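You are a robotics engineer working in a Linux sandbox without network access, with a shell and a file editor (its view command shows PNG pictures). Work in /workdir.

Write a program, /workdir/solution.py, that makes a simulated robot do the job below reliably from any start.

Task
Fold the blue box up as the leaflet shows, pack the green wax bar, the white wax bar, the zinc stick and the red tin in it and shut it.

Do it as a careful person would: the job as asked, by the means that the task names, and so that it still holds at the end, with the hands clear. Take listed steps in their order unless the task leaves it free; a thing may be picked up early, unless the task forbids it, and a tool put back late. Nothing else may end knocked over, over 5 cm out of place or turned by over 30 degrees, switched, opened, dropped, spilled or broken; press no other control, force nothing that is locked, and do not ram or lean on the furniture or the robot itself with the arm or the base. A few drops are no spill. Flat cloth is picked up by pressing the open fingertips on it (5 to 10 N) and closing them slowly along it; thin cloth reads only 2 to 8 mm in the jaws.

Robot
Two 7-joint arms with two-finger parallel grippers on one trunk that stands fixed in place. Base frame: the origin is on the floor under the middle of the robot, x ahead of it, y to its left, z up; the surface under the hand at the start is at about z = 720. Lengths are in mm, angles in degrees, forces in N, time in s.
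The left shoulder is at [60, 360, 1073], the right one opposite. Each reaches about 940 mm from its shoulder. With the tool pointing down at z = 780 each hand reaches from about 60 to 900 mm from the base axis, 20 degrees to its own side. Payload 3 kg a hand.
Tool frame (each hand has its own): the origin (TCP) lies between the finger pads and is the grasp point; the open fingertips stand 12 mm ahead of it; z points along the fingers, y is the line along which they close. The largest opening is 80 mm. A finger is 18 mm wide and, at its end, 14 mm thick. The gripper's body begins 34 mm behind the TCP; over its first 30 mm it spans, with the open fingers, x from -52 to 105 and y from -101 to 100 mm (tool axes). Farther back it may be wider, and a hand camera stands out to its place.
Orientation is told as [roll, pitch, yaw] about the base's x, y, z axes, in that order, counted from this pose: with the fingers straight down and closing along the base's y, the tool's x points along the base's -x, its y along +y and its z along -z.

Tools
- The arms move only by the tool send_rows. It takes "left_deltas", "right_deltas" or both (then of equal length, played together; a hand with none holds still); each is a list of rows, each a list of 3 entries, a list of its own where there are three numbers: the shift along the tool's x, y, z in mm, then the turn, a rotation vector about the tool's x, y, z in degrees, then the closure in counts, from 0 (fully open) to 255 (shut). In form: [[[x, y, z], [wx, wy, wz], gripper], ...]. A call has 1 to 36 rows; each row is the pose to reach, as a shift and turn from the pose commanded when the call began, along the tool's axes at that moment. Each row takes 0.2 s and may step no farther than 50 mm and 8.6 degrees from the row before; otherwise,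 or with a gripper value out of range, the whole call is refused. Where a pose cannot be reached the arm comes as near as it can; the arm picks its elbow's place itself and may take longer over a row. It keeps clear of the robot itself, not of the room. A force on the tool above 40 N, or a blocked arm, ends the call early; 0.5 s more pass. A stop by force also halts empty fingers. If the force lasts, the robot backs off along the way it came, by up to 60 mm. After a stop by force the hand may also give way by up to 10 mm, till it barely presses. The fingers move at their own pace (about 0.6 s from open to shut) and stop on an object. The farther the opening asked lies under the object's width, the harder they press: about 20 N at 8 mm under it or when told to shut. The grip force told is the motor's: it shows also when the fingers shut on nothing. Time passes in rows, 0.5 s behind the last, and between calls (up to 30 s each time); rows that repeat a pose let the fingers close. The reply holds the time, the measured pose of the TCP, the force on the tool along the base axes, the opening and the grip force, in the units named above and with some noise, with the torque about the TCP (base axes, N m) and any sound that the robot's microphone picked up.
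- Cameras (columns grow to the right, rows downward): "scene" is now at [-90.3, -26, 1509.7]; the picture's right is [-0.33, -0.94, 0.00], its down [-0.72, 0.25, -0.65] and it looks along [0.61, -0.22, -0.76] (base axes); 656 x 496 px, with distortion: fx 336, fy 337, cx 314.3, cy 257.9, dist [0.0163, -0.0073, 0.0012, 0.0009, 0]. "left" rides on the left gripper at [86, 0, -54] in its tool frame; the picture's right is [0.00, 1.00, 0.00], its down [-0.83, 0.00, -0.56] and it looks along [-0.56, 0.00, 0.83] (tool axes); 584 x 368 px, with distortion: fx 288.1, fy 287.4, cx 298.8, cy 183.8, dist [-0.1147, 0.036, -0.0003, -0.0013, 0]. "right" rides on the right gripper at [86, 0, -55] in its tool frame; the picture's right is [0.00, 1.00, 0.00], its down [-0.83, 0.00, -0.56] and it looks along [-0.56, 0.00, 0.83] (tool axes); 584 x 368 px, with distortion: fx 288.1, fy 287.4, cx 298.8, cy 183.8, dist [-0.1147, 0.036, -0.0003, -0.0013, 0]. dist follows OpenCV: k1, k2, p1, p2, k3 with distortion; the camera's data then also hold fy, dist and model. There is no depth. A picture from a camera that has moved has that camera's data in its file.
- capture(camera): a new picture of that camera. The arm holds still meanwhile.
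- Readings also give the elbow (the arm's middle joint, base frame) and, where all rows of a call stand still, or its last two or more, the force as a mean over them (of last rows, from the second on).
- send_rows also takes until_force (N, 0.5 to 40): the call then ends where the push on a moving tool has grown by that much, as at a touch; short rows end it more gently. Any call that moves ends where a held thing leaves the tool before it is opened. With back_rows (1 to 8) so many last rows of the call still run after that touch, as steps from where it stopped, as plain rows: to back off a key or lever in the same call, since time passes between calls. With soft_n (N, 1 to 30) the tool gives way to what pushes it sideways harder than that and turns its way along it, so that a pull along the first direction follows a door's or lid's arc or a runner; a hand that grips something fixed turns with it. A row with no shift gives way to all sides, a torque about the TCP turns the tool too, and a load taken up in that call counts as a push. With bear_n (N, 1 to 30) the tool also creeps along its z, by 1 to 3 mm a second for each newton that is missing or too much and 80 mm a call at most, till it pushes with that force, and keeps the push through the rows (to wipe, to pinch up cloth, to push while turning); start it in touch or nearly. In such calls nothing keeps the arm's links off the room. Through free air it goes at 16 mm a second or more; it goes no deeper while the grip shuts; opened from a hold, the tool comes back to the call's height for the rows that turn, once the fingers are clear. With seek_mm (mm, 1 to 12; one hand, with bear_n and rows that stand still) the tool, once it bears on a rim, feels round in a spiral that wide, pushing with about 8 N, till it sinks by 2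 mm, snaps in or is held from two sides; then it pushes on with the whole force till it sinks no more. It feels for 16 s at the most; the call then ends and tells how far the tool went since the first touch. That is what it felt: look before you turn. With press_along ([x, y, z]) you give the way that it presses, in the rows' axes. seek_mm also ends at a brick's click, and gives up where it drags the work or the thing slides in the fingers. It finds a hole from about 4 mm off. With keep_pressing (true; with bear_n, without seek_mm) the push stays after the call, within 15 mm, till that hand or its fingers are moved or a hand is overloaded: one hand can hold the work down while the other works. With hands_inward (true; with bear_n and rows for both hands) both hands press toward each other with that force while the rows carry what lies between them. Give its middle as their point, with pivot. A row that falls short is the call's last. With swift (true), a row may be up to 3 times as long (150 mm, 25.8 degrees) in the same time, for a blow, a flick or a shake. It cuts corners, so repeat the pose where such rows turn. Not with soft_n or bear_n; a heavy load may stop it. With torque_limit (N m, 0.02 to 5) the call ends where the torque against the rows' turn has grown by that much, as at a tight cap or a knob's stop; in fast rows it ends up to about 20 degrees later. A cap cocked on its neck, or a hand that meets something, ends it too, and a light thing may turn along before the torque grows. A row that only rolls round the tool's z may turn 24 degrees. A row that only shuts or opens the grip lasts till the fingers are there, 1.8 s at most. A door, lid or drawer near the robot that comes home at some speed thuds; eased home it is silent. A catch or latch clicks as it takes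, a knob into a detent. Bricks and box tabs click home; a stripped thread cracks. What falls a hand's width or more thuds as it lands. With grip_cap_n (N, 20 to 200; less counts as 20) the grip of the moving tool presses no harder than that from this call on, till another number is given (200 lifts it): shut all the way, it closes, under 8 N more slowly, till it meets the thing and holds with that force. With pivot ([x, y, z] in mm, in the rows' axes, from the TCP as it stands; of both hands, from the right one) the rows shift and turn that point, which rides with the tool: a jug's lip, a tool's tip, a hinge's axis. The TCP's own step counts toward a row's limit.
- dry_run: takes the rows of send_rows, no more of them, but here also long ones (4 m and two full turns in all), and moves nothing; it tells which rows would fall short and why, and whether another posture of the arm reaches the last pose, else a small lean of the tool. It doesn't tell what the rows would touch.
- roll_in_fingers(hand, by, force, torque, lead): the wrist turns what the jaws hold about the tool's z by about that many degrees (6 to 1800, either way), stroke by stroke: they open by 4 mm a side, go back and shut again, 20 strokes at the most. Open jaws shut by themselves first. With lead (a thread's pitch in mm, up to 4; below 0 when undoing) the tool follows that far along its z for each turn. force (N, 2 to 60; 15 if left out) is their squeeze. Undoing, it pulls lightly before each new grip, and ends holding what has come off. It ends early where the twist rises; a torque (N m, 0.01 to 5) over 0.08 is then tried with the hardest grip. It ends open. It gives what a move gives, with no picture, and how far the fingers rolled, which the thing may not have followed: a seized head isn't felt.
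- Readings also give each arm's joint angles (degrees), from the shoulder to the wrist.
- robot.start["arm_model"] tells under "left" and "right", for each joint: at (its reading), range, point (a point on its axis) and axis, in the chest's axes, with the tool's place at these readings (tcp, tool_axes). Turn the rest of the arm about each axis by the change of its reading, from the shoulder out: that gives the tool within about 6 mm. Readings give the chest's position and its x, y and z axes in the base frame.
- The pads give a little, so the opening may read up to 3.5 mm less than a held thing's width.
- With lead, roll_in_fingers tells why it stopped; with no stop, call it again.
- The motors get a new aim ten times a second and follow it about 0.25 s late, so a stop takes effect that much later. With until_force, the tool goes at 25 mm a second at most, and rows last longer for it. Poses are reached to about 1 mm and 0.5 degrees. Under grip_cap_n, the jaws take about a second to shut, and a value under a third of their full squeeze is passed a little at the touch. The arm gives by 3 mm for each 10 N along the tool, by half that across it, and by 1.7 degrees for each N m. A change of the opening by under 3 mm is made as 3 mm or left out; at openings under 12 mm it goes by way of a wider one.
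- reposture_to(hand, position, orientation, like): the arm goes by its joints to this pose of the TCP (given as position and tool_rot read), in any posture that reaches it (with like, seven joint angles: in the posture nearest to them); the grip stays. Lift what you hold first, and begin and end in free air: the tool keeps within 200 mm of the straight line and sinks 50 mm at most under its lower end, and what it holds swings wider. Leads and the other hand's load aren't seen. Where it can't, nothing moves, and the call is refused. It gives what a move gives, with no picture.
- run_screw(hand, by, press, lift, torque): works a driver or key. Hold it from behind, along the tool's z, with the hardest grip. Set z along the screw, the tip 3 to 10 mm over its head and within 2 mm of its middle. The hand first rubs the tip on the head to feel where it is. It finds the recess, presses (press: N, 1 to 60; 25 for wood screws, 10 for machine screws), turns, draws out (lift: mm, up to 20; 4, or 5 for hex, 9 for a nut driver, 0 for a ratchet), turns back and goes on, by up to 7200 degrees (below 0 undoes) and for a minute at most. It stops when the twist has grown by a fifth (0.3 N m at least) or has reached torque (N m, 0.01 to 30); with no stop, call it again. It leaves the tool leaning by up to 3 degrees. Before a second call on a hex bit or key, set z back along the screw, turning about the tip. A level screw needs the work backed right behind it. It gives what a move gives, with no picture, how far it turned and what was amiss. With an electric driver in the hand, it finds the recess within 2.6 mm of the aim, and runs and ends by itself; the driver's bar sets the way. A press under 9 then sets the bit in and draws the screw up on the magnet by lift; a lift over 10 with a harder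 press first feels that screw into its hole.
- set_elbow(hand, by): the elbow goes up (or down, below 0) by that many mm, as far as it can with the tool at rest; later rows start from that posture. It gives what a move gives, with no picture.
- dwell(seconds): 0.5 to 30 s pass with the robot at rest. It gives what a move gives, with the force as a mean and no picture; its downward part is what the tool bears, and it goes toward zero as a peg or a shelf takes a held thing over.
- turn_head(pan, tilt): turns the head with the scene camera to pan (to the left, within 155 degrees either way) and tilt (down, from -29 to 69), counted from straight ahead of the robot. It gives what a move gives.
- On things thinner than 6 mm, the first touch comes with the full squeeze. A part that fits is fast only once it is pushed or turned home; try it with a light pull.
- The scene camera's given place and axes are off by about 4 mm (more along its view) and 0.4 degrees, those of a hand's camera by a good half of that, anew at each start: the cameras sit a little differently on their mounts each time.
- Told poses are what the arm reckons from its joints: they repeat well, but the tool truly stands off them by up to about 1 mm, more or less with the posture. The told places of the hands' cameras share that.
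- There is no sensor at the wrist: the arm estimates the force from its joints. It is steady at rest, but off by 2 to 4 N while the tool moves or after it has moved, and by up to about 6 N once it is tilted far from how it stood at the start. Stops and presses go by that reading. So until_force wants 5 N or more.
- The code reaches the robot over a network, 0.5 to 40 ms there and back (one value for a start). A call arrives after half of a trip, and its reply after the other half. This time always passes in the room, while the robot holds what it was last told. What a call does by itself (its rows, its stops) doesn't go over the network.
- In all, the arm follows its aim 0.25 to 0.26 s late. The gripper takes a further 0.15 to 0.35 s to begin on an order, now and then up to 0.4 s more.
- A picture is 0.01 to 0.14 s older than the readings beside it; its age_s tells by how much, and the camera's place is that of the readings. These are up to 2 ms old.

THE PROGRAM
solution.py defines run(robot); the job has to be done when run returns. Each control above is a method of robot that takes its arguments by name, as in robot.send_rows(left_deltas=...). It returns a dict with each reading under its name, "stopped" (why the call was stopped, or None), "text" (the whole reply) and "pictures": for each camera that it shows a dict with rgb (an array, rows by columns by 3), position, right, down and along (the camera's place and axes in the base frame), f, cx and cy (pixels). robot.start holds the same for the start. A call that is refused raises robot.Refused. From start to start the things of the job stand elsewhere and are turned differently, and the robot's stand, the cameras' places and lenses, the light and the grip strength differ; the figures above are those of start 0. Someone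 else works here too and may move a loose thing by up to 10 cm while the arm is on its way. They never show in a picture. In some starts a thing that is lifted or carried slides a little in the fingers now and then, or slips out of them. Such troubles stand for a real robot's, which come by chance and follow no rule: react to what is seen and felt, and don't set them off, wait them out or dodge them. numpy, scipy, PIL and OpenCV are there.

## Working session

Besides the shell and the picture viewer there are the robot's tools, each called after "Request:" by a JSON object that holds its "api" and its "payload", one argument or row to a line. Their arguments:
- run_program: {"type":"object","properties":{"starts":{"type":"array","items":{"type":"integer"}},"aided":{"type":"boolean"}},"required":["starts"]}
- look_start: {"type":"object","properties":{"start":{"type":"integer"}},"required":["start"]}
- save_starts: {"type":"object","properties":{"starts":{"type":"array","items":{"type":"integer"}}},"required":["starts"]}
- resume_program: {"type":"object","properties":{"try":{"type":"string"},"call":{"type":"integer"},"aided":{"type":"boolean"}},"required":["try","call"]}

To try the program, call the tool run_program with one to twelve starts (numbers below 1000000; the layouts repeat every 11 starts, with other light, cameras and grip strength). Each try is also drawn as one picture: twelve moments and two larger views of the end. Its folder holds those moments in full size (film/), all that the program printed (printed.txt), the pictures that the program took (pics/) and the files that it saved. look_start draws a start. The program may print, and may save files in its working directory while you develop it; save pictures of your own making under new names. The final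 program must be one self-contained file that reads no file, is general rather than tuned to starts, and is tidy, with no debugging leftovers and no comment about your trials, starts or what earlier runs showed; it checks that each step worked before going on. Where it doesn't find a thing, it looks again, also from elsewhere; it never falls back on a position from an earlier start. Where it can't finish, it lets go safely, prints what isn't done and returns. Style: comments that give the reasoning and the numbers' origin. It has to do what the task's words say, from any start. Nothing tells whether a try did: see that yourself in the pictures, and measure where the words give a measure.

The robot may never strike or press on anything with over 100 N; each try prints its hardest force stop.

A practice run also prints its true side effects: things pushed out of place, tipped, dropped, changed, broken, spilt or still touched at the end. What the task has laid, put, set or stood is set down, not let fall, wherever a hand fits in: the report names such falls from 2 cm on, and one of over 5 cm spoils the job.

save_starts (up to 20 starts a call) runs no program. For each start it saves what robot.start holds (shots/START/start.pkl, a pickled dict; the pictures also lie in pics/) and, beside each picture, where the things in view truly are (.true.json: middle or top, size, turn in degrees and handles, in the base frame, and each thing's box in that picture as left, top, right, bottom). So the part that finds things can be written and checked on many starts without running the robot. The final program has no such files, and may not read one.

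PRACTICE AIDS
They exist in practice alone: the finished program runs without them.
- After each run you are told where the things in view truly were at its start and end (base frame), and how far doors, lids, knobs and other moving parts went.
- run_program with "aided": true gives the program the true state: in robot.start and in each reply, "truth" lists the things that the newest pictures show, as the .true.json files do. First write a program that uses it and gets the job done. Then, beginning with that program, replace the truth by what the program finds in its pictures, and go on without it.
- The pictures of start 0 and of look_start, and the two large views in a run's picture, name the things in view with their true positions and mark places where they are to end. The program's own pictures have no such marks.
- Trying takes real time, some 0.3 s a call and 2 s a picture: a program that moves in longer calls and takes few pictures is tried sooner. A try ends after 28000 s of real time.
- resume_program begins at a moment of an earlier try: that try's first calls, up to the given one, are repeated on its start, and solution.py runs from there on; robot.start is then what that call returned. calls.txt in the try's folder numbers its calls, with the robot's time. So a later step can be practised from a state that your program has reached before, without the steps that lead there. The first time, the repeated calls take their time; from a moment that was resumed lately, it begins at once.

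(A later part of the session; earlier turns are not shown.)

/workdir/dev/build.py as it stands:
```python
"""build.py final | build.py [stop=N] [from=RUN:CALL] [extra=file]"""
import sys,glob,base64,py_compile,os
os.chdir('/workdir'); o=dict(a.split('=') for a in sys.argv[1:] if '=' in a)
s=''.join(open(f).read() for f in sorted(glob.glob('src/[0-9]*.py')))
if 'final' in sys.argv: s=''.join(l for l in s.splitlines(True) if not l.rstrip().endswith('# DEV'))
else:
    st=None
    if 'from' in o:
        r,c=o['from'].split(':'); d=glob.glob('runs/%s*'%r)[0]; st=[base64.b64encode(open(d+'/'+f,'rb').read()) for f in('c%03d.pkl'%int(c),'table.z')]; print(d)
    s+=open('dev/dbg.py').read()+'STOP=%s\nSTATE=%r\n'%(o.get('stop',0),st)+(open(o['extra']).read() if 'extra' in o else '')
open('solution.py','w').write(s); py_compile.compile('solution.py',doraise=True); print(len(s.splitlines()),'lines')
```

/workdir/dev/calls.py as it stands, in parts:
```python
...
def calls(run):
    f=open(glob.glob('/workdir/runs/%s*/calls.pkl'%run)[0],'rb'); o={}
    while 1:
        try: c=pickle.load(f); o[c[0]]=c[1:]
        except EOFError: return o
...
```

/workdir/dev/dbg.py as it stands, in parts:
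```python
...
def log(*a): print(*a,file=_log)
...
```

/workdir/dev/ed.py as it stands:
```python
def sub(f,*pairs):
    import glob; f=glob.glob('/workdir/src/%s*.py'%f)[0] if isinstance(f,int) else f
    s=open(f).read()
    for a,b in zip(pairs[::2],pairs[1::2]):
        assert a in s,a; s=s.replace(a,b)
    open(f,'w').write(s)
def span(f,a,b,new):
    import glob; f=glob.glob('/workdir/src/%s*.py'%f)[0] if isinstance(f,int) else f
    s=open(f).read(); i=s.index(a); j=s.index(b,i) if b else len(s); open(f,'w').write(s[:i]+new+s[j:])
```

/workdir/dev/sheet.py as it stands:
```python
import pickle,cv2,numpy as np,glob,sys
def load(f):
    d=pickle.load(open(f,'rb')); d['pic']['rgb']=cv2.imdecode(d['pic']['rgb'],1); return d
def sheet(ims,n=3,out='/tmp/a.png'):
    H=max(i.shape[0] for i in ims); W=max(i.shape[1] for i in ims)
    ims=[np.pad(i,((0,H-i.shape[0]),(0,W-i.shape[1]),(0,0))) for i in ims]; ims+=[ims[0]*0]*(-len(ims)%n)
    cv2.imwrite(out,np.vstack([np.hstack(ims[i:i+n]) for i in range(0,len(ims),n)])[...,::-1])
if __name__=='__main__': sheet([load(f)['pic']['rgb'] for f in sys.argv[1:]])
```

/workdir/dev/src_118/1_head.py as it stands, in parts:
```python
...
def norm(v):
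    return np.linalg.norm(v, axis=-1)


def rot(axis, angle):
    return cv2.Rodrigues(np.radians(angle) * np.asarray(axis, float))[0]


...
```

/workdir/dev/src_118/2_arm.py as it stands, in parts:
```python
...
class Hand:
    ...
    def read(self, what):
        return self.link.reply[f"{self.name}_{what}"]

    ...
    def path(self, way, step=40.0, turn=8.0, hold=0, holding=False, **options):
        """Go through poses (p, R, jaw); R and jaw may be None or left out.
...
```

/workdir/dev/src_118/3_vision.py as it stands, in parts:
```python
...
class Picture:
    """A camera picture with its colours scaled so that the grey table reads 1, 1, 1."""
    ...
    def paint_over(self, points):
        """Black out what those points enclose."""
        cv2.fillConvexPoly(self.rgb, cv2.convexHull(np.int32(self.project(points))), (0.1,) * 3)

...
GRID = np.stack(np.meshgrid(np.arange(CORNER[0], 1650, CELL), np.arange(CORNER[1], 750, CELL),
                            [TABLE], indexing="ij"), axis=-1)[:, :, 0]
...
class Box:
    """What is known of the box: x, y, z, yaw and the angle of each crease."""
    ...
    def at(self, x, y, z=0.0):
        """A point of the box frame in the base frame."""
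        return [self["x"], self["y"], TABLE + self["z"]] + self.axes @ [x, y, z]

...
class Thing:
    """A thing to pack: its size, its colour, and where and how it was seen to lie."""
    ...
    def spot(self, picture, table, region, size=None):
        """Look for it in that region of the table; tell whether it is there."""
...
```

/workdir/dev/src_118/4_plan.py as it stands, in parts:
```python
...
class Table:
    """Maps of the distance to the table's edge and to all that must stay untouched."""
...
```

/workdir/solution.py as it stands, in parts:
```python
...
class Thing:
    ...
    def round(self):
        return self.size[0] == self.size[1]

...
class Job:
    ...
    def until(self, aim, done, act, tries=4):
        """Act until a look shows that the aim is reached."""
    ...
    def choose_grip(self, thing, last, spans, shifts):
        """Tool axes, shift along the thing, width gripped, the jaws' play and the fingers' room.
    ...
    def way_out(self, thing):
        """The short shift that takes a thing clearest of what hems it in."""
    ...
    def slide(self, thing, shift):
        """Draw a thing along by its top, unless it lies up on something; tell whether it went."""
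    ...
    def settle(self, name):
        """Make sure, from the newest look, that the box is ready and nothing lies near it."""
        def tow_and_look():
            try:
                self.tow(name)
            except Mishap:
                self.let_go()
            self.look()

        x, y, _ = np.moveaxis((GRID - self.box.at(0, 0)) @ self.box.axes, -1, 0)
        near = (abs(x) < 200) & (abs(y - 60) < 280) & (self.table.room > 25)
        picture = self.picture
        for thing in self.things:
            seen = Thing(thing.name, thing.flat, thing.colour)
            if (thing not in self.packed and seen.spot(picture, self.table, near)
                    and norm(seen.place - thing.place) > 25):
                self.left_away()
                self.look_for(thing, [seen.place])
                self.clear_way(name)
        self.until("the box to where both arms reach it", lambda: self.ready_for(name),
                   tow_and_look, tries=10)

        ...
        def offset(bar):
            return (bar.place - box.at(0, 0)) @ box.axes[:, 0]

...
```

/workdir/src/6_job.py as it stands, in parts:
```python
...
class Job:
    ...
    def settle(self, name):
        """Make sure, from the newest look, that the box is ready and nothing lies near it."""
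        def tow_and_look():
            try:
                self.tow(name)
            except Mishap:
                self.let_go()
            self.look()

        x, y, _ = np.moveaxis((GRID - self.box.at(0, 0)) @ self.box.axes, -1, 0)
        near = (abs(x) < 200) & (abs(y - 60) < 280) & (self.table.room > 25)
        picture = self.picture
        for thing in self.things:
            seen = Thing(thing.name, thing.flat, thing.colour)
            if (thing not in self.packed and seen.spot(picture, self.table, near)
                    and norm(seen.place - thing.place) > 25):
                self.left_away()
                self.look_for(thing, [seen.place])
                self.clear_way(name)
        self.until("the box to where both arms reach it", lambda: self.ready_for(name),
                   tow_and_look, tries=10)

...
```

```bash
cd /workdir; python3 - <<'E'
import sys,pickle; sys.path.insert(0,'/workdir/dev')
from calls import calls
exec(open('/workdir/src/1_head.py').read())
np.set_printoptions(precision=1,suppress=True,linewidth=200)
C=calls('118_start206'); last={}
for n in sorted(C):
    if n>700: break
    for t in C[n][2].get('truth') or []:
        if 'blue box' in t['name']: continue
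        v=np.array([*t['centre'],t['yaw']])
        if t['name'] not in last or abs(v-last[t['name']]).max()>1.5:
            last[t['name']]=v; print(n,t['name'],v,(v[:3]-[536,-201,720])@rot(Z,-165),t.get('size'))
E
sed -n 40,110p src/4_plan.py
```

```text
1 green wax bar [463. -51. 732.  23.] [  31.7 -163.8   12. ] [75.0, 48.0, 24.0]
1 white wax bar [595. -18. 732. -58.] [-104.4 -161.5   12. ] [75.0, 48.0, 24.0]
1 zinc stick [ 639. -587.  733.   74.] [  0.4 399.5  13. ] [70.0, 27.0, 26.0]
1 red tin [ 644. -488.  731.  134.] [-30.  305.2  11. ] [48.0, 48.0, 22.0]
9 leaflet [820. 121. 853. -78.] [-357.7 -237.5  133. ] [420.0, 193.0, 265.0]
16 green wax bar [462. -50. 768.  23.] [  32.4 -165.    48. ] [75.0, 48.0, 24.0]
17 green wax bar [403.  11. 768.  32.] [  73.6 -239.2   48. ] [75.0, 48.0, 24.0]
18 green wax bar [402.  11. 733.  32.] [  74.6 -239.5   13. ] [75.0, 48.0, 24.0]
32 white wax bar [596. -18. 768. -58.] [-105.3 -161.2   48. ] [75.0, 48.0, 24.0]
33 white wax bar [573.  46. 768. -52.] [ -99.7 -229.    48. ] [75.0, 48.0, 24.0]
34 white wax bar [573.  47. 732. -52.] [ -99.9 -230.    12. ] [75.0, 48.0, 24.0]
47 zinc stick [ 637. -587.  733.   73.] [  2.3 399.   13. ] [70.0, 27.0, 26.0]
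48 zinc stick [ 637. -587.  768.   73.] [  2.3 399.   48. ] [70.0, 27.0, 26.0]
49 zinc stick [501. 127. 769. 172.] [ -51.1 -325.9   49. ] [70.0, 27.0, 26.0]
51 zinc stick [501. 128. 733. 172.] [ -51.3 -326.8   13. ] [70.0, 27.0, 26.0]
65 red tin [ 645. -488.  766.  134.] [-31.  305.4  46. ] [48.0, 48.0, 22.0]
66 red tin [ 402.  119.  766. -159.] [  46.6 -343.8   46. ] [48.0, 48.0, 22.0]
67 red tin [ 402.  119.  731. -159.] [  46.6 -343.8   11. ] [48.0, 48.0, 22.0]
305 green wax bar [479.  41. 732.  33.] [  -7.6 -248.5   12. ] [75.0, 48.0, 24.0]
333 green wax bar [479.  39. 732.  33.] [  -7.1 -246.6   12. ] [75.0, 48.0, 24.0]
391 green wax bar [480.  37. 732.  33.] [  -7.5 -244.4   12. ] [75.0, 48.0, 24.0]
392 green wax bar [482.  29. 732.  33.] [  -7.4 -236.1   12. ] [75.0, 48.0, 24.0]
675 green wax bar [481.  30. 782.  33.] [  -6.7 -237.4   62. ] [75.0, 48.0, 24.0]
676 green wax bar [ 575. -186.  781.  -76.] [-41.6  -4.4  61. ] [75.0, 48.0, 24.0]
677 green wax bar [ 575. -186.  735.  -76.] [-41.6  -4.4  15. ] [75.0, 48.0, 24.0]
695 white wax bar [573.  47. 780. -52.] [ -99.9 -230.    60. ] [75.0, 48.0, 24.0]
696 white wax bar [ 494. -205.  780.  -77.] [41.6 -7.  60. ] [75.0, 48.0, 24.0]
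697 white wax bar [ 495. -205.  735.  -77.] [40.6 -6.7 15. ] [75.0, 48.0, 24.0]
    axes = np.meshgrid(*(np.arange(low, high + 1.0, step) for low, high, step in ranges))
    return np.stack(axes, axis=-1).reshape(-1, len(ranges))


def short_of(value, wanted):
    return np.maximum(0, wanted - value)


BLANK = np.vstack([lattice((-130, 130, 20), (-116, 220, 24)),
                   lattice((-85, 85, 17), (-155, 266, 21))])

# The panels in the order of work, with points that the hand needs 45 mm of room around.
# At a station the lid points to the robot's right, so the box's left is its far side, where
# the gripper's body reaches toward the leaflet, and its right is near the shoulder.
WORK = {"left side": [(-217, 45)], "right side": [(153, 45)],
        "right front ear": [(0, -90)], "left front ear": [(-145, -90), (-95, -180)],
        "front wall": [(-20, -230)], "left back ear": [(-145, 90)], "right back ear": [(120, 95)],
        "right lid wing": [(140, 163)], "left lid wing": [(-205, 163)],
        "lid flap": [(0, 340)], "back wall": [(110, 140)]}


class Table:
    """Maps of the distance to the table's edge and to all that must stay untouched."""

    def __init__(self, picture, hidden, box):
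        rgb = cv2.GaussianBlur(picture.rgb, (0, 0), 1)
        light = np.log(rgb.mean(2))
        grey = (picture.sample(rgb.min(2) / rgb.max(2), GRID) > 0.86) & ~hidden
        step = picture.sample(local_range(light, 3), GRID)
        light = picture.sample(light, GRID)
        # Bare table is grey and evenly lit, and it comes in large patches. Blank and leaflet cut
        # off smaller ones; those that are the leaflet's own paper are 0.16 to 0.4 lighter.
        patches = label(cores(grey & (abs(light) < 0.5) & (step < 0.045), 9))[0]
        sizes = np.bincount(patches.ravel(), minlength=2)[1:]
        shades = np.bincount(patches.ravel(), light.ravel(), 2)[1:] / np.maximum(sizes, 1)
        cut_off = (sizes * CELL ** 2 > 100 ** 2) & (shades < shades[sizes.argmax()] + 0.07)
        bare = np.isin(patches, 1 + np.flatnonzero(cut_off | (sizes > 0.2 * sizes.max())))
        if bare.sum() * CELL ** 2 < 400 ** 2:
            raise Mishap("the table does not show")
        # It goes on into the shadows at the foot of things.
        gap, nearest = distance_transform_edt(~bare, return_indices=True)
        bare |= grey & (gap * CELL < 30) & (light < light[tuple(nearest)] + 0.03)
        floor = (picture.sample(rgb[..., 0] / rgb[..., 2], GRID) > 1.4) & ~hidden
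        self.edge = self.rectangle(GRID[bare][::7], GRID[floor][::7])
        on_blank = depth_in(stamp([p for p, _ in box.sheets()], bare.shape, CORNER) > 0) > -12
        self.clutter = (self.edge > 15) & ~bare & ~hidden & ~on_blank
        # For now only what is far larger than the things; the 25 gives it back its corners.
        self.room = depth_in(~cores(self.clutter, 70)) - 25
        self.clutter &= (patches == 0) | (self.room < 0)

    @staticmethod
    def rectangle(inner, outer):
        """The depth in the rectangle about the inner points that takes in fewest outer ones."""
        def depth(points, yaw):
            axes = rot(Z, yaw)[:, :2]
            low, high = np.percentile(inner @ axes, [0.1, 99.9], axis=0)
            return np.minimum(points @ axes - low, high - points @ axes).min(-1)

        yaw = min(np.arange(-45, 45, 0.5), key=lambda yaw: (depth(outer, yaw) > -15).sum())
        return depth(GRID, yaw)

    def set_apart(self, things):
        """Once the things are found, all other clutter counts as an obstacle."""
        for thing in things:
            self.clutter &= (norm(GRID - thing.place) > thing.radius + 30) | (self.room < -35)
        self.room = depth_in(~cores(self.clutter, 18))

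    def lack(self, poses, name):
        """By how many mm box poses (x, y, yaw) fall short for the work on that panel.

        Upright, a hand reaches some 780 mm from its shoulder. Nearer than 335 mm its
```

```bash
cd /workdir; sed -n 110,260p src/4_plan.py; sed -n 240,400p src/3_vision.py
```

```text
        Upright, a hand reaches some 780 mm from its shoulder. Nearer than 335 mm its
        elbow is at the limit, and the arm swings about to get there.
        """
        far = placed([(-110, -105), (-66, -49), (0, 0)], poses) - SHOULDER["left"]
        near = placed([*WORK[name], (0, 100), (0, 200)], poses) - SHOULDER["right"]
        return norm(np.stack([
            short_of(755, norm(far).max(-1)), short_of(norm(near).min(-1), 350),
            short_of(lookup(self.room, placed(WORK[name], poses)).min(-1), 45),
            short_of(lookup(self.room, placed(BLANK[BLANK[:, 0] < -120], poses)).min(-1), 25),
            short_of(lookup(self.edge, placed([(92, -110), (92, 236)], poses)).min(-1), 25)], -1))

    def choose_stations(self):
        """The box pose for each panel: one for all, unless the leaflet leaves too little room."""
        poses = lattice((380, 660, 5), (-290, -130, 10), (176, 194, 3))
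        lacks = {name: self.lack(poses, name) for name in WORK}
        awkward = (0.3 * norm(poses - [540, -205, 191])
                   + 2 * sum(np.minimum(lack, 20) for lack in lacks.values()))
        stations, chosen = {}, None
        for name, lack in lacks.items():
            if chosen is None or lack[chosen] > lack.min() + 8:
                chosen = (2 * lack ** 2 + awkward).argmin()
            stations[name] = poses[chosen]
        return stations

    def choose_route(self, start, station):
        """Box poses from start to station, by way of the halfway pose that keeps clearest."""
        end = np.array([*station[:2], start[2] + wrap(station[2] - start[2])])
        halfway = (start + end) / 2 + lattice((-80, 80, 20), (-160, 80, 20), (-40, 40, 20))
        routes = np.concatenate([np.linspace(start, halfway, 10),
                                 np.linspace(halfway, end, 10)[1:]]).swapaxes(0, 1)
        room = lookup(self.room, placed(BLANK, routes)).min(2)
        edge = lookup(self.edge, placed([(0, -20), (0, 150)], routes)).min(2)
        # No more is asked on the way than its two ends have.
        cost = sum(short_of(gap, np.linspace(*np.minimum(gap[0, [0, -1]], wanted), 19)) ** 2
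                   for gap, wanted in ((room, 35), (edge, 70))).sum(1)
        return routes[(cost + (np.diff(routes, axis=1) ** 2).sum((1, 2)) / 100).argmin()]

    def choose_parking(self, thing, others, route, stations):
        """A place for that thing, clear of the others, the route and the stations to come.

        By the last station it should lie before the box's front, so that it can be
        carried in low, not over the lid. None means that it lies well where it is.
        """
        spots = np.vstack([thing.place, GRID[::3, ::3][self.edge[::3, ::3] > 20]])
        last = stations["back wall"]
        x, y, _ = ((spots - [*last[:2], TABLE]) @ rot(Z, last[2])).T
        hands = np.vstack([BLANK, lattice((-160, 160, 20), (-125, 295, 20))])
        used = [*placed(BLANK, route), *placed(hands, list(stations.values()))]
        if "front wall" in stations:  # the fingers need a lane to roll it up
            used.append(placed(lattice((-15, 15, 15), (-270, -150, 20)), stations["front wall"]))
        lacks = [short_of(KDTree(np.vstack(used)).query(spots[:, :2])[0], thing.radius + 25),
                 3 * short_of(lookup(self.edge, spots), thing.size[0] / 2 + 22),
                 short_of(lookup(self.room, spots), 90),
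                 short_of(735, norm(spots[:, :2] - SHOULDER["right"])),
                 *(short_of(norm(spots - other.place), other.radius + 62) for other in others),
                 (y > -60) * (18 if len(stations) > 1 else 35)]
        lack = norm(np.transpose(lacks))
        if lack[0] < lack.min() + 12:
            return None
        awkward = 0.1 * np.hypot(x, y) + 0.7 * short_of(lookup(self.room, spots), 150)
        return spots[(lack ** 2 + awkward).argmin()]

    def choose_opening(self, place, solid):
        """A spot near that place where a thing can lie or topple clear of those solid points."""
        spots = GRID[::3, ::3][self.edge[::3, ::3] > 20]
        reach = norm(spots[:, :2] - SHOULDER["right"])
        tall = solid[solid[:, 2] > TABLE + 55]  # as high as the gripper's body
        lacks = [short_of(KDTree(solid[:, :2]).query(spots[:, :2])[0], 80),
                 3 * short_of(KDTree(tall[:, :2]).query(spots[:, :2])[0], 180),
                 3 * short_of(lookup(self.edge, spots), 80),
                 short_of(lookup(self.room, spots), 130),
                 short_of(reach, 400), short_of(700, reach)]
        return spots[(np.square(lacks).sum(0) + norm(spots - place)).argmin()]

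    def choose_way(self, start, end, others):
        """Points to carry a thing along: over bare table, where a slip would do least harm."""
        halfway = (start + end) / 2 + lattice((-150, 150, 25), (-50, 50, 50), (0, 0, 1))
        ways = np.concatenate([np.linspace(start, halfway, 7),
                               np.linspace(halfway, end, 7)[1:]]).swapaxes(0, 1)
        lacks = [short_of(lookup(self.room, ways), 75), 2 * short_of(lookup(self.edge, ways), 35),
                 *(short_of(norm(ways - other.place), other.radius + 35) / 2 for other in others)]
        cost = np.square(lacks).sum((0, 2))
        return ways[(cost + 20 * norm(np.diff(ways, axis=1)).sum(1)).argmin()]


    """A thing to pack: its size, its colour, and where and how it was seen to lie."""

    def __init__(self, name, size, colour):
        self.name, self.flat, self.colour = name, np.array(size, float), colour
        self.size = self.flat  # length, width and height as it lies now
        self.radius = size[0] / 2 if self.round else norm(self.size[:2]) / 2
        self.place, self.yaw = None, 0.0
        self.trail = ()  # where it was carried last, in case it fell on the way
        self.upset = False  # after a mishap, any of its faces may be up
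        self.misses = 0  # grips that failed or slipped since it was last set down

    @property
    def round(self):
        return self.size[0] == self.size[1]

    @property
    def standing(self):
        return self.size[2] > self.flat[2] + 5

    def rim(self, yaw, grow=0.0):
        """Points around the top, counted from its middle and pushed out by that much."""
        angles = np.arange(0, 360, 4)
        rays = np.stack([cos(angles), sin(angles), 0 * angles], axis=1)
        if not self.round:
            rays /= abs(rays).max(axis=1, keepdims=True)
        return rays * (self.size / 2 + grow) @ rot(Z, yaw).T

    def own_colour(self, picture):
        red, green, blue = picture.shares()
        if self.colour == "green":
            return ramp(green - np.maximum(red, blue), 0.015, 0.05)
        if self.colour == "yellow":  # the wooden floor is redder
            return ramp(green - blue, 0.07, 0.15) * ramp(abs(red - green - 0.07), 0.1, 0.06)
        if self.colour == "red":  # the wooden floor is yellower
            return ramp(red - green, 0.1, 0.22) * ramp(green - blue, 0.1, 0.07)
        # White is what is lighter than the table within 100 mm of it.
        light = picture.rgb.min(2)
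        window = 2 * min(int(100 * picture.data["f"] / (picture.eye[2] - TABLE)), 100) + 1
        grey = np.float32((light > 0.8 * picture.rgb.max(2)) & (abs(light - 1.05) < 0.35))
        wide = (2 * window,) * 2  # where colour hides the table, the grey farther out stands in
        ground = np.where(grey, light, cv2.blur(light * grey, wide) / cv2.blur(grey + 1e-3, wide))
        ground = cv2.medianBlur(np.uint8(np.clip(100 * ground, 85, 255)), window)
        return ramp(100 * light / ground, 1.08, 1.25) * ramp(green - blue, 0.05, 0.03)

    def spot(self, picture, table, region, size=None):
        """Look for it in that region of the table; tell whether it is there."""
        def template(yaw):
            # Twice the weight on the surround keeps a corner of something larger from scoring.
            top, gap, outer = (stamp([self.rim(yaw, grow)], (51, 51), -25 * CELL)
                               for grow in (0, 9, 18))
            return top / top.sum() - 2 * (outer - gap) / (outer - gap).sum()

        self.size = self.flat if size is None else size
        level = GRID + (self.size[2] - 10) * Z
        # Each top has print near its middle, which a bright patch of table has not.
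        light = picture.sample(cv2.blur(picture.rgb.mean(2), (2, 2)), level)
        marked = (local_range(light, 9) > 0.15) | self.upset
        evidence = picture.sample(self.own_colour(picture), level) * (table.edge > 0)
        score, x, y, yaw = best_match(evidence, template, [0] if self.round else range(0, 180, 15),
                                      region & (table.edge > 0) & marked)
        self.score = score  # DEV
        # Print covers up to two thirds of a top. From close by, the tin's label shows as white.
        close = picture.eye[2] < TABLE + 500
        least = 0.17 if not close else 0.32 if self.colour == "white" else 0.24
        if score > least:
            self.place, self.yaw = np.array([x, y, TABLE]), yaw
        return score > least

    def measure(self, picture, table):
        """Fit the outline of the top's coloured part in a picture from close above.

        A carton's printed face has a wavy navy band along one edge, which hardly shows
        against the box. It is a little greener, and that helps to tell which edge it
        lies along. The other faces are plain.
        """
        red, green, blue = picture.shares()
        top = ramp(red - blue, 0.03, 0.2) if self.colour == "red" else self.own_colour(picture)
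        navy = picture.blue * ramp(green - 0.6 * red - 0.4 * blue, 0, 0.025)
        band = np.linspace([-0.45, -0.4, 0], [0.45, -0.4, 0], 60) * self.flat

        def mean(image, points, pose):
            middle = np.array([*pose[:2], TABLE + self.size[2]])
            return picture.sample(image, middle + points @ rot(Z, pose[2]).T).mean(axis=-1)

        def fitted(turn, banded):
            pose = np.array([*self.place[:2], self.yaw + turn])
            for spread in (8, 3):
                grows = spread * np.array([-1, -0.6, -0.2, 0.2, 0.6, 1])
                rims = np.array([self.rim(0, grow) for grow in grows])
                if banded:
                    wave = self.size[1] * (0.04 * cos(500 * rims[..., 0] / self.size[0]) - 0.27)
                    rims[..., 1] = np.maximum(rims[..., 1], wave - grows[:, None])
                found = minimize(lambda pose: np.sign(grows) @ mean(top, rims, pose), pose,
                                 method="Nelder-Mead", options={
                                     "initial_simplex": pose + spread / 2 * np.eye(4, 3),
                                     "xatol": 0.1, "fatol": 1})
                pose = found.x
            # A small face also fits the end of a larger one, so it has to fit better.
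            misfit = found.fun + 0.01 * self.size[2] - 0.5 * banded * mean(navy, band, pose)
            return misfit, pose, self.size

        fits = [fitted(turn, not self.round) for turn in (0, 180)]
        if self.upset:
            near = norm(GRID - self.place) < 40
            fits += [fitted(0, False) for axes in ([0, 1, 2], [0, 2, 1], [1, 2, 0])
                     if self.spot(picture, table, near, self.flat[axes])]
        self.fits = " ".join("%.2f" % -fit[0] for fit in fits)  # DEV
        _, (x, y, self.yaw), self.size = min(fits, key=lambda fit: fit[0])
        self.place = np.array([x, y, TABLE])
```

```bash
cd /workdir; python3 - <<'E'
exec(open('dev/ed.py').read())
sub(6,"near = (abs(x) < 200) & (abs(y - 60) < 280) & (self.table.room > 25)","near = (abs(x) < 200) & (abs(y - 15) < 325) & (self.table.room > 25)")
E
cat > dev/near.py <<'E'
import sys,glob,pickle,zlib,os,re; sys.path.insert(0,'/workdir/dev')
from sheet import load
for f in sorted(glob.glob('/workdir/src/[1-4]*.py')): exec(open(f).read())
np.set_printoptions(precision=0,suppress=True,linewidth=200)
d=glob.glob('/workdir/runs/%s*'%sys.argv[1])[0]
table=Table.__new__(Table); table.edge,table.room=[m.astype(float) for m in pickle.loads(zlib.decompress(open(d+'/table.z','rb').read()))]
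N=[("green wax bar", (75, 48, 24), "green"),("white wax bar", (75, 48, 24), "white"),("zinc stick", (70, 27, 26), "yellow"),("red tin", (48, 48, 22), "red")]
cnt=0
for n in re.findall(r'^look (\d+)',open(d+'/log.txt').read(),re.M):
    n=int(n)
    if not os.path.exists(d+'/c%03d.pkl'%n): continue
    s=pickle.load(open(d+'/c%03d.pkl'%n,'rb')); D=load(d+'/d%03d_hand.pkl'%n)
    if s['steps']<=2: continue
    pic=Picture(D['pic'],D['bias']); p,R,_=s['hands'][1]; cnt+=1
    for k in (-1,1): pic.paint_over(p + [[x, k * y, z] for x in (-11, 11) for y, z in ((38, 6), (57, 6), (74, -34), (38, -34))] @ R.T)
    box=Box(); box.state=s['box']
    x,y,_=np.moveaxis((GRID-box.at(0,0))@box.axes,-1,0)
    near=(abs(x)<200)&(abs(y-15)<325)&(table.room>25)
    for a,(pl,yw) in zip(N,s['things']):
        t=Thing(*a)
        if t.spot(pic,table,near) and norm(t.place-pl)>20: print(sys.argv[1],n,a[0],'%.2f'%t.score,((t.place-box.at(0,0))@box.axes)[:2],'off %.0f'%norm(t.place-pl))
print(cnt,'looks')
E
for r in 118_start206 118_start242 118_start246 118_start250; do python3 dev/near.py $r > /tmp/n_$r.txt 2>&1 & done; wait; cat /tmp/n_118*.txt
```

```text
118_start206 105 zinc stick 0.28 [ -45. -297.] off 34
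118_start206 145 zinc stick 0.31 [ -55. -296.] off 33
118_start206 157 zinc stick 0.32 [ -43. -296.] off 31
118_start206 186 zinc stick 0.30 [ -43. -295.] off 33
118_start206 188 zinc stick 0.30 [ -43. -295.] off 33
118_start206 234 zinc stick 0.24 [ -50. -291.] off 34
118_start206 236 zinc stick 0.34 [ -51. -294.] off 31
118_start206 273 zinc stick 0.33 [ -51. -294.] off 31
118_start206 275 zinc stick 0.35 [ -51. -294.] off 31
118_start206 295 zinc stick 0.39 [ -55. -297.] off 29
118_start206 321 green wax bar 0.62 [  -7. -250.] off 80
118_start206 321 zinc stick 0.28 [ -49. -294.] off 33
118_start206 345 green wax bar 0.61 [  -4. -256.] off 79
118_start206 356 green wax bar 0.63 [  -0. -248.] off 83
118_start206 356 zinc stick 0.29 [ -39. -294.] off 33
118_start206 380 green wax bar 0.62 [  -0. -246.] off 82
118_start206 380 zinc stick 0.28 [ -44. -297.] off 31
118_start206 424 green wax bar 0.63 [   4. -249.] off 80
118_start206 437 green wax bar 0.62 [   4. -251.] off 80
118_start206 439 green wax bar 0.62 [   4. -251.] off 80
118_start206 472 green wax bar 0.62 [   5. -251.] off 80
118_start206 474 green wax bar 0.62 [   5. -251.] off 80
118_start206 493 green wax bar 0.62 [   4. -251.] off 80
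118_start206 521 green wax bar 0.62 [   2. -250.] off 80
118_start206 523 green wax bar 0.62 [  -0. -250.] off 80
118_start206 543 green wax bar 0.62 [  -0. -250.] off 80
118_start206 570 green wax bar 0.62 [  -1. -249.] off 80
118_start206 640 green wax bar 0.63 [   0. -240.] off 80
33 looks
118_start242 485 green wax bar 0.32 [-106. -192.] off 31
118_start242 508 green wax bar 0.35 [-107. -193.] off 29
118_start242 531 green wax bar 0.38 [-106. -191.] off 27
30 looks
118_start246 55 zinc stick 0.57 [109. 340.] off 32
118_start246 109 green wax bar 0.33 [  65. -277.] off 29
118_start246 137 green wax bar 0.30 [  63. -280.] off 29
118_start246 139 green wax bar 0.31 [  61. -280.] off 30
118_start246 150 green wax bar 0.39 [  79. -272.] off 28
118_start246 169 green wax bar 0.42 [  87. -272.] off 26
118_start246 196 green wax bar 0.35 [  80. -273.] off 27
118_start246 198 green wax bar 0.35 [  80. -273.] off 27
118_start246 235 green wax bar 0.41 [  76. -273.] off 28
118_start246 237 green wax bar 0.40 [  76. -273.] off 28
118_start246 257 green wax bar 0.38 [  77. -273.] off 28
118_start246 299 green wax bar 0.35 [  77. -275.] off 27
118_start246 312 green wax bar 0.38 [  74. -275.] off 28
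118_start246 314 green wax bar 0.38 [  74. -275.] off 28
118_start246 348 green wax bar 0.36 [  74. -275.] off 28
118_start246 350 green wax bar 0.36 [  77. -276.] off 27
118_start246 369 green wax bar 0.38 [  74. -276.] off 28
118_start246 397 green wax bar 0.35 [  75. -275.] off 27
118_start246 399 green wax bar 0.36 [  69. -276.] off 28
118_start246 539 green wax bar 0.36 [  82. -272.] off 27
31 looks
118_start250 90 zinc stick 0.55 [ -51. -304.] off 24
118_start250 110 zinc stick 0.45 [ -53. -304.] off 28
118_start250 139 zinc stick 0.40 [ -54. -305.] off 29
118_start250 141 zinc stick 0.46 [ -48. -304.] off 28
118_start250 161 zinc stick 0.39 [ -48. -302.] off 30
118_start250 188 zinc stick 0.28 [ -45. -297.] off 33
118_start250 190 zinc stick 0.39 [ -49. -299.] off 32
118_start250 227 zinc stick 0.39 [ -46. -300.] off 30
118_start250 229 zinc stick 0.39 [ -46. -300.] off 30
118_start250 250 zinc stick 0.45 [ -46. -303.] off 28
118_start250 271 zinc stick 0.43 [ -52. -303.] off 29
118_start250 313 zinc stick 0.42 [ -55. -305.] off 29
118_start250 326 zinc stick 0.36 [ -54. -304.] off 32
118_start250 328 zinc stick 0.38 [ -54. -304.] off 32
118_start250 361 zinc stick 0.32 [ -48. -303.] off 33
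118_start250 363 zinc stick 0.31 [ -48. -303.] off 33
118_start250 382 zinc stick 0.29 [ -48. -303.] off 33
118_start250 410 zinc stick 0.35 [ -54. -304.] off 32
118_start250 412 zinc stick 0.45 [ -57. -305.] off 29
118_start250 432 zinc stick 0.40 [ -57. -305.] off 29
118_start250 459 zinc stick 0.44 [ -62. -306.] off 28
118_start250 510 zinc stick 0.53 [ -56. -305.] off 26
26 looks
```

```bash
cd /workdir; python3 - <<'E'
exec(open('dev/ed.py').read())
sub(6,'''            seen = Thing(thing.name, thing.flat, thing.colour)
''','''            seen = Thing(thing.name, thing.flat, thing.colour)
            # Cut by the picture's edge, a thing seems shifted by up to half its length.
''',"norm(seen.place - thing.place) > 25):","norm(seen.place - thing.place) > thing.flat[0] / 2):")
E
python3 dev/build.py final; awk 'length>100' solution.py; grep -c DEV solution.py; python3 -m pyflakes solution.py 2>/dev/null; cp solution.py dev/final_123.py; rm -rf dev/src_123; cp -r src dev/src_123; sed -n '/def pack/,/def shut(/p' solution.py
```

```text
1756 lines
0
    def pack(self):
        """The bars lie along the sides, the stick along the back, the tin between the bars."""
        box = self.box
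        green, white, stick, tin = self.things
        self.left_away()

        def put(thing, x, y, camera_side, by_ends=False):
            def done():
                self.look()
                self.look_for(thing, thing.trail)
                askew = wrap(2 * (thing.yaw - box["yaw"] - 90 * (not by_ends))) / 2
                # A bar may as well lie nearer its wall, since both are shifted afterwards.
                off = min(norm(thing.place - box.at(k * x, y)) for k in np.linspace(1, 1.6, 7))
                return (off < 6 and (thing.round or abs(askew) < 7)
                        and not thing.standing and not thing.misses)

            def act():
                self.carry(thing, box.at(x, y, CARD), box.axes @ camera_side, by_ends)

            self.until(f"the {thing.name} packed", done, act, tries=10)
            self.packed.append(thing)

        put(green, -42, -11, Y)
        put(white, 42, -11, Y)
        lane = self.part_bars(green, white)
        put(stick, 0, 46, Y, by_ends=True)
        put(tin, lane, -11, X)

    def part_bars(self, *bars):
        """The fingers needed room beside the bars; now the tin needs it between them.

        Each bar goes 53 mm from the middle: from 59 on, a lid wing would land on it.
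        Tells where the lane between them lies.
        """
        hand, box, aim, most = self.right, self.box, 53, 57

        def offset(bar):
            return (bar.place - box.at(0, 0)) @ box.axes[:, 0]

        def done():
            self.look()
            for bar in bars:
                self.look_for(bar)
            left, right = map(offset, bars)
            return right - left > 2 * aim - 4 and max(-left, right) < most

        def act():
            ex, ey, _ = box.axes.T
            for bar in bars:
                if abs(offset(bar)) > most:
                    self.slide(bar, (aim * np.sign(offset(bar)) - offset(bar)) * ex)
                    return
            # The shut fingers push slowly; opening the jaws instead would fling the bars.
            gap, reach = (bars[0].place + bars[1].place) / 2 + 27 * Z, aim - 24 - FINGER
            hand.fly(gap, upright(ey), 0, height=170)
            hand.move(gap + 25 * Z)
            if hand.lower_to(gap) > 4:
                raise Mishap("the fingers did not get between the wax bars")
            for x in (-reach, reach, 0):
                hand.move(box.at(x, -11, 27), step=2, hold=1)
            hand.rise(170)

        self.until("the wax bars pushed apart", done, act)
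        return np.mean([*map(offset, bars)])

    def shut(self):
```

```bash
cd /workdir; python3 - <<'E'
exec(open('dev/ed.py').read())
sub(6,'''            for bar in bars:
                if abs(offset(bar)) > most:
                    self.slide(bar, (aim * np.sign(offset(bar)) - offset(bar)) * ex)
                    return
''','''            if max(abs(offset(bar)) for bar in bars) > aim - 4:  # only a correction is left
                bar = max(bars, key=lambda bar: abs(abs(offset(bar)) - aim))
                self.slide(bar, (aim * np.sign(offset(bar)) - offset(bar)) * ex)
                return
''','self.until("the wax bars pushed apart", done, act)','self.until("the wax bars pushed apart", done, act, tries=6)')
E
python3 dev/build.py final; awk 'length>100' solution.py; grep -c DEV solution.py; cp solution.py dev/final_123.py; rm -rf dev/src_123; cp -r src dev/src_123
python3 - <<'E'
import runpy,pickle,zlib,numpy as np
M=runpy.run_path('/workdir/solution.py'); globals().update(M)
s=pickle.load(open('/workdir/runs/118_start250/c594.pkl','rb'))
class Rb: start=s['reply']
j=Job(Rb); j.box.state=s['box']; j.table=Table.__new__(Table); j.table.edge,j.table.room=[m.astype(float) for m in pickle.loads(zlib.decompress(open('/workdir/runs/118_start250/table.z','rb').read()))]
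for t,v in zip(j.things,s['things']): t.place,t.yaw=v
b=j.box; g=j.things[0]
for x,y,yaw in((-42,-11,90),(-62,-11,90),(-54,25,90),(-50,-33,0),(-120,0,90),(-30,10,40)):
    g.place=b.at(x,y); g.yaw=b['yaw']+yaw
    print(x,y,yaw,j.choose_grip(g,-45,[1],[0])[1:],j.choose_grip(g,-45,[0,1],range(-24,25,8))[1:],np.round(j.way_out(g)@b.axes))
E
```

```text
1756 lines
0
-42 -11 90 (0, np.float64(48.0), 8, np.float64(6.069169943815119)) (0, np.float64(48.0), 8, np.float64(6.069169943815119)) [ 9. 16.  0.]
-62 -11 90 (0, np.float64(48.0), 22, np.float64(-3.0926830708200628)) (0, np.float64(48.0), 22, np.float64(-3.0926830708200628)) [16.  9.  0.]
-54 25 90 (0, np.float64(48.0), 22, np.float64(-2.0332672083099688)) (0, np.float64(48.0), 22, np.float64(-2.0332672083099688)) [ 13. -13.   0.]
-50 -33 0 (0, np.float64(48.0), 22, np.float64(-6.692631562935001)) (0, np.float64(48.0), 22, np.float64(-6.692631562935001)) [ 9. 16.  0.]
-120 0 90 (0, np.float64(48.0), 22, np.float64(-3.983361929841588)) (0, np.float64(48.0), 22, np.float64(-3.983361929841588)) [-18.  -0.   0.]
-30 10 40 (0, np.float64(48.0), 22, np.float64(12.553289993085667)) (0, np.float64(48.0), 22, np.float64(12.553289993085667)) [ -9. -16.   0.]
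```

Request:
{"api": "run_program", "payload": {
  "starts": [253,254,255,256,257,258,259,260,261,262,263],
  "aided": false
}}

```text
start 253: the program ran to its end; ended at 1309 s after 667 calls; force stops 0; side effects: none; picture: runs/123_start253/film.png
truly, at the start (base frame, mm): blue box middle [682.0, -387.0, 721.0], turned 61.0 degrees; green wax bar middle [535.0, -80.0, 732.0], turned 129.0 degrees; blue box inside top [680.0, -386.0, 723.0], turned 61.0 degrees; white wax bar middle [445.0, -22.0, 732.0], turned 76.0 degrees; zinc stick middle [496.0, -570.0, 733.0], turned -40.0 degrees; red tin middle [574.0, -564.0, 731.0], turned 84.0 degrees; blue box left lid wing middle [480.0, -393.0, 721.0], turned to 0.0 degrees (shut 90.0, open 0.0); blue box left back ear middle [551.0, -443.0, 721.0], turned to 0.0 degrees (shut 90.0, open 0.0); blue box left side middle [629.0, -485.0, 721.0], turned to 0.0 degrees (shut 90.0, open 0.0); blue box lid middle [531.0, -305.0, 721.0], turned to 0.0 degrees (shut 90.0, open 0.0); blue box back wall middle [604.0, -345.0, 721.0], turned to -0.0 degrees (shut 90.0, open 0.0); blue box lid flap middle [461.0, -267.0, 721.0], turned to 0.0 degrees (shut 90.0, open 0.0); blue box left front ear middle [708.0, -528.0, 721.0], turned to 0.0 degrees (shut 90.0, open 0.0); blue box right lid wing middle [577.0, -215.0, 721.0], turned to 0.0 degrees (shut 90.0, open 0.0)
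truly, at the end (base frame, mm): blue box middle [546.0, -210.0, 721.0], turned -165.0 degrees; green wax bar middle [595.0, -187.0, 735.0], turned 105.0 degrees; blue box inside top [546.0, -212.0, 723.0], turned -165.0 degrees; white wax bar middle [493.0, -212.0, 735.0], turned 105.0 degrees; red tin middle [543.0, -199.0, 734.0], turned 125.0 degrees; blue box lid middle [547.0, -217.0, 760.0], turned to 93.7 degrees (shut 90.0, open 0.0); blue box left back ear middle [629.0, -257.0, 741.0], turned to 89.3 degrees (shut 90.0, open 0.0); blue box back wall middle [563.0, -278.0, 741.0], turned to 87.0 degrees (shut 90.0, open 0.0); blue box left lid wing middle [630.0, -193.0, 745.0], turned to 94.2 degrees (shut 90.0, open 0.0); blue box left side middle [634.0, -187.0, 741.0], turned to 89.8 degrees (shut 90.0, open 0.0); blue box wall top middle [529.0, -146.0, 761.0], turned to 88.3 degrees (shut 90.0, open 0.0); blue box right back ear middle [495.0, -292.0, 741.0], turned to 89.2 degrees (shut 90.0, open 0.0); blue box lid flap middle [531.0, -154.0, 744.0], turned to 85.7 degrees (shut 90.0, open 0.0); blue box inner wall middle [530.0, -150.0, 742.0], turned to 90.6 degrees (shut 90.0, open 0.0); blue box left front ear middle [594.0, -130.0, 741.0], turned to 89.5 degrees (shut 90.0, open 0.0); blue box right lid wing middle [463.0, -237.0, 745.0], turned to 89.9 degrees (shut 90.0, open 0.0)
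truly, parts that move: blue box left lid wing turns from 90 (shut) to 0 (open) degrees: 0 at the start, 0 to 159 on the way, 94.2 at the end; blue box left back ear turns from 90 (shut) to 0 (open) degrees: 0 at the start, -53.5 to 158.4 on the way, 89.3 at the end; blue box left side turns from 90 (shut) to 0 (open) degrees: 0 at the start, 0 to 155 on the way, 89.8 at the end; blue box lid turns from 90 (shut) to 0 (open) degrees: 0 at the start, -0.3 to 93.7 on the way, 93.7 at the end; blue box back wall turns from 90 (shut) to 0 (open) degrees: -0 at the start, -0.5 to 90.8 on the way, 87 at the end; blue box lid flap turns from 90 (shut) to 0 (open) degrees: 0 at the start, 0 to 108.3 on the way, 85.7 at the end; blue box left front ear turns from 90 (shut) to 0 (open) degrees: 0 at the start, -53 to 150.3 on the way, 89.5 at the end; blue box right lid wing turns from 90 (shut) to 0 (open) degrees: 0 at the start, 0 to 155.2 on the way, 89.9 at the end
The box is folded, packed and shut.

start 254: the program ran to its end; ended at 1748 s after 903 calls; force stops 2, the hardest at 58 N; side effects: none; picture: runs/123_start254/film.png
truly, at the start (base frame, mm): blue box middle [539.0, -422.0, 721.0], turned -114.0 degrees; green wax bar middle [469.0, -183.0, 732.0], turned 96.0 degrees; blue box inside top [541.0, -423.0, 723.0], turned -114.0 degrees; white wax bar middle [499.0, -59.0, 732.0], turned -29.0 degrees; zinc stick middle [477.0, -640.0, 733.0], turned 130.0 degrees; red tin middle [586.0, -694.0, 731.0], turned -2.0 degrees; blue box inner wall middle [417.0, -367.0, 721.0], turned to 0.0 degrees (shut 90.0, open 0.0); blue box wall top middle [437.0, -376.0, 721.0], turned to -0.0 degrees (shut 90.0, open 0.0); blue box right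 front ear middle [412.0, -487.0, 721.0], turned to 0.0 degrees (shut 90.0, open 0.0); blue box front wall middle [458.0, -386.0, 721.0], turned to -0.0 degrees (shut 90.0, open 0.0); blue box right side middle [494.0, -523.0, 721.0], turned to 0.0 degrees (shut 90.0, open 0.0); blue box left front ear middle [502.0, -284.0, 721.0], turned to 0.0 degrees (shut 90.0, open 0.0); leaflet middle [766.0, -5.0, 853.0], turned -91.0 degrees; blue box left side middle [585.0, -320.0, 721.0], turned to 0.0 degrees (shut 90.0, open 0.0); blue box right back ear middle [575.0, -559.0, 721.0], turned to 0.0 degrees (shut 90.0, open 0.0); blue box back wall middle [620.0, -458.0, 721.0], turned to -0.0 degrees (shut 90.0, open 0.0)
truly, at the end (base frame, mm): blue box middle [513.0, -230.0, 721.0], turned -171.0 degrees; green wax bar middle [563.0, -214.0, 735.0], turned 99.0 degrees; blue box inside top [514.0, -232.0, 723.0], turned -171.0 degrees; white wax bar middle [460.0, -230.0, 735.0], turned -81.0 degrees; blue box lid middle [515.0, -237.0, 760.0], turned to 93.7 degrees (shut 90.0, open 0.0); blue box left back ear middle [592.0, -284.0, 741.0], turned to 89.2 degrees (shut 90.0, open 0.0); blue box back wall middle [525.0, -299.0, 741.0], turned to 86.8 degrees (shut 90.0, open 0.0); blue box left lid wing middle [599.0, -221.0, 745.0], turned to 92.8 degrees (shut 90.0, open 0.0); blue box left side middle [604.0, -215.0, 741.0], turned to 89.6 degrees (shut 90.0, open 0.0); blue box wall top middle [503.0, -165.0, 761.0], turned to 88.6 degrees (shut 90.0, open 0.0); blue box lid flap middle [504.0, -173.0, 744.0], turned to 85.6 degrees (shut 90.0, open 0.0); blue box inner wall middle [503.0, -169.0, 742.0], turned to 90.4 degrees (shut 90.0, open 0.0); blue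 box left front ear middle [569.0, -154.0, 741.0], turned to 89.5 degrees (shut 90.0, open 0.0); blue box right lid wing middle [428.0, -249.0, 745.0], turned to 89.5 degrees (shut 90.0, open 0.0); blue box front wall middle [502.0, -162.0, 741.0], turned to 89.2 degrees (shut 90.0, open 0.0); blue box right side middle [423.0, -245.0, 741.0], turned to 89.0 degrees (shut 90.0, open 0.0)
truly, parts that move: blue box inner wall turns from 90 (shut) to 0 (open) degrees: 0 at the start, -1.3 to 111.7 on the way, 90.4 at the end; blue box wall top turns from 90 (shut) to 0 (open) degrees: -0 at the start, -0 to 98.5 on the way, 88.6 at the end; blue box right front ear turns from 90 (shut) to 0 (open) degrees: 0 at the start, -27.8 to 151.9 on the way, 89.5 at the end; blue box front wall turns from 90 (shut) to 0 (open) degrees: -0 at the start, -0.1 to 91.4 on the way, 89.2 at the end; blue box right side turns from 90 (shut) to 0 (open) degrees: 0 at the start, 0 to 148 on the way, 89 at the end; blue box left front ear turns from 90 (shut) to 0 (open) degrees: 0 at the start, -37.7 to 147.3 on the way, 89.5 at the end; blue box left side turns from 90 (shut) to 0 (open) degrees: 0 at the start, 0 to 150.7 on the way, 89.6 at the end; blue box right back ear turns from 90 (shut) to 0 (open) degrees: 0 at the start, -27.8 to 156.7 on the way, 89.2 at the end
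Getting the left side folded up: stopped in row 1 (right hand): the force on the tool passed its limit at 40 N (the readings are from after the stop); the commanded pose is now the measured one
Getting the right side folded up: stopped in row 8 (right hand): the force on the tool passed its limit at 58 N (the readings are from after the stop); the commanded pose is now the measured one
Getting the zinc stick packed: the jaws did not get the zinc stick
The box is folded, packed and shut.

start 255: the program ran to its end; ended at 1384 s after 719 calls; force stops 1, the hardest at 46 N; side effects: none; picture: runs/123_start255/film.png
truly, at the start (base frame, mm): blue box middle [616.0, -222.0, 721.0], turned -62.0 degrees; green wax bar middle [422.0, -23.0, 732.0], turned 138.0 degrees; blue box inside top [617.0, -222.0, 723.0], turned -62.0 degrees; white wax bar middle [563.0, -27.0, 732.0], turned 36.0 degrees; zinc stick middle [600.0, -482.0, 733.0], turned -62.0 degrees; red tin middle [665.0, -444.0, 731.0], turned 94.0 degrees; blue box inner wall middle [497.0, -285.0, 721.0], turned to 0.0 degrees (shut 90.0, open 0.0); blue box wall top middle [517.0, -275.0, 721.0], turned to -0.0 degrees (shut 90.0, open 0.0); blue box front wall middle [537.0, -264.0, 721.0], turned to -0.0 degrees (shut 90.0, open 0.0); blue box right front ear middle [588.0, -363.0, 721.0], turned to 0.0 degrees (shut 90.0, open 0.0); blue box left front ear middle [484.0, -167.0, 721.0], turned to 0.0 degrees (shut 90.0, open 0.0); blue box left back ear middle [641.0, -83.0, 721.0], turned to 0.0 degrees (shut 90.0, open 0.0); blue box left side middle [564.0, -124.0, 721.0], turned to 0.0 degrees (shut 90.0, open 0.0); blue box right side middle [668.0, -321.0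, 721.0], turned to 0.0 degrees (shut 90.0, open 0.0); blue box left lid wing middle [722.0, -51.0, 721.0], turned to 0.0 degrees (shut 90.0, open 0.0); blue box back wall middle [694.0, -181.0, 721.0], turned to -0.0 degrees (shut 90.0, open 0.0)
truly, at the end (base frame, mm): blue box middle [523.0, -201.0, 721.0], turned -165.0 degrees; blue box inside top [524.0, -203.0, 723.0], turned -165.0 degrees; white wax bar middle [471.0, -204.0, 735.0], turned 105.0 degrees; red tin middle [521.0, -190.0, 734.0], turned 125.0 degrees; blue box lid middle [525.0, -208.0, 759.0], turned to 94.2 degrees (shut 90.0, open 0.0); blue box left back ear middle [608.0, -247.0, 741.0], turned to 89.3 degrees (shut 90.0, open 0.0); blue box back wall middle [542.0, -269.0, 741.0], turned to 86.8 degrees (shut 90.0, open 0.0); blue box left lid wing middle [608.0, -183.0, 745.0], turned to 94.9 degrees (shut 90.0, open 0.0); blue box left side middle [612.0, -177.0, 741.0], turned to 89.8 degrees (shut 90.0, open 0.0); blue box wall top middle [506.0, -137.0, 761.0], turned to 88.5 degrees (shut 90.0, open 0.0); blue box right back ear middle [474.0, -283.0, 741.0], turned to 89.2 degrees (shut 90.0, open 0.0); blue box lid flap middle [508.0, -145.0, 743.0], turned to 85.1 degrees (shut 90.0, open 0.0); blue box inner wall middle [507.0, -141.0, 742.0], turned to 90.5 degrees (shut 90.0, open 0.0); blue box left front ear middle [571.0, -120.0, 741.0], turned to 89.5 degrees (shut 90.0, open 0.0); blue box right lid wing middle [441.0, -228.0, 745.0], turned to 90.1 degrees (shut 90.0, open 0.0); blue box front wall middle [505.0, -134.0, 741.0], turned to 89.2 degrees (shut 90.0, open 0.0)
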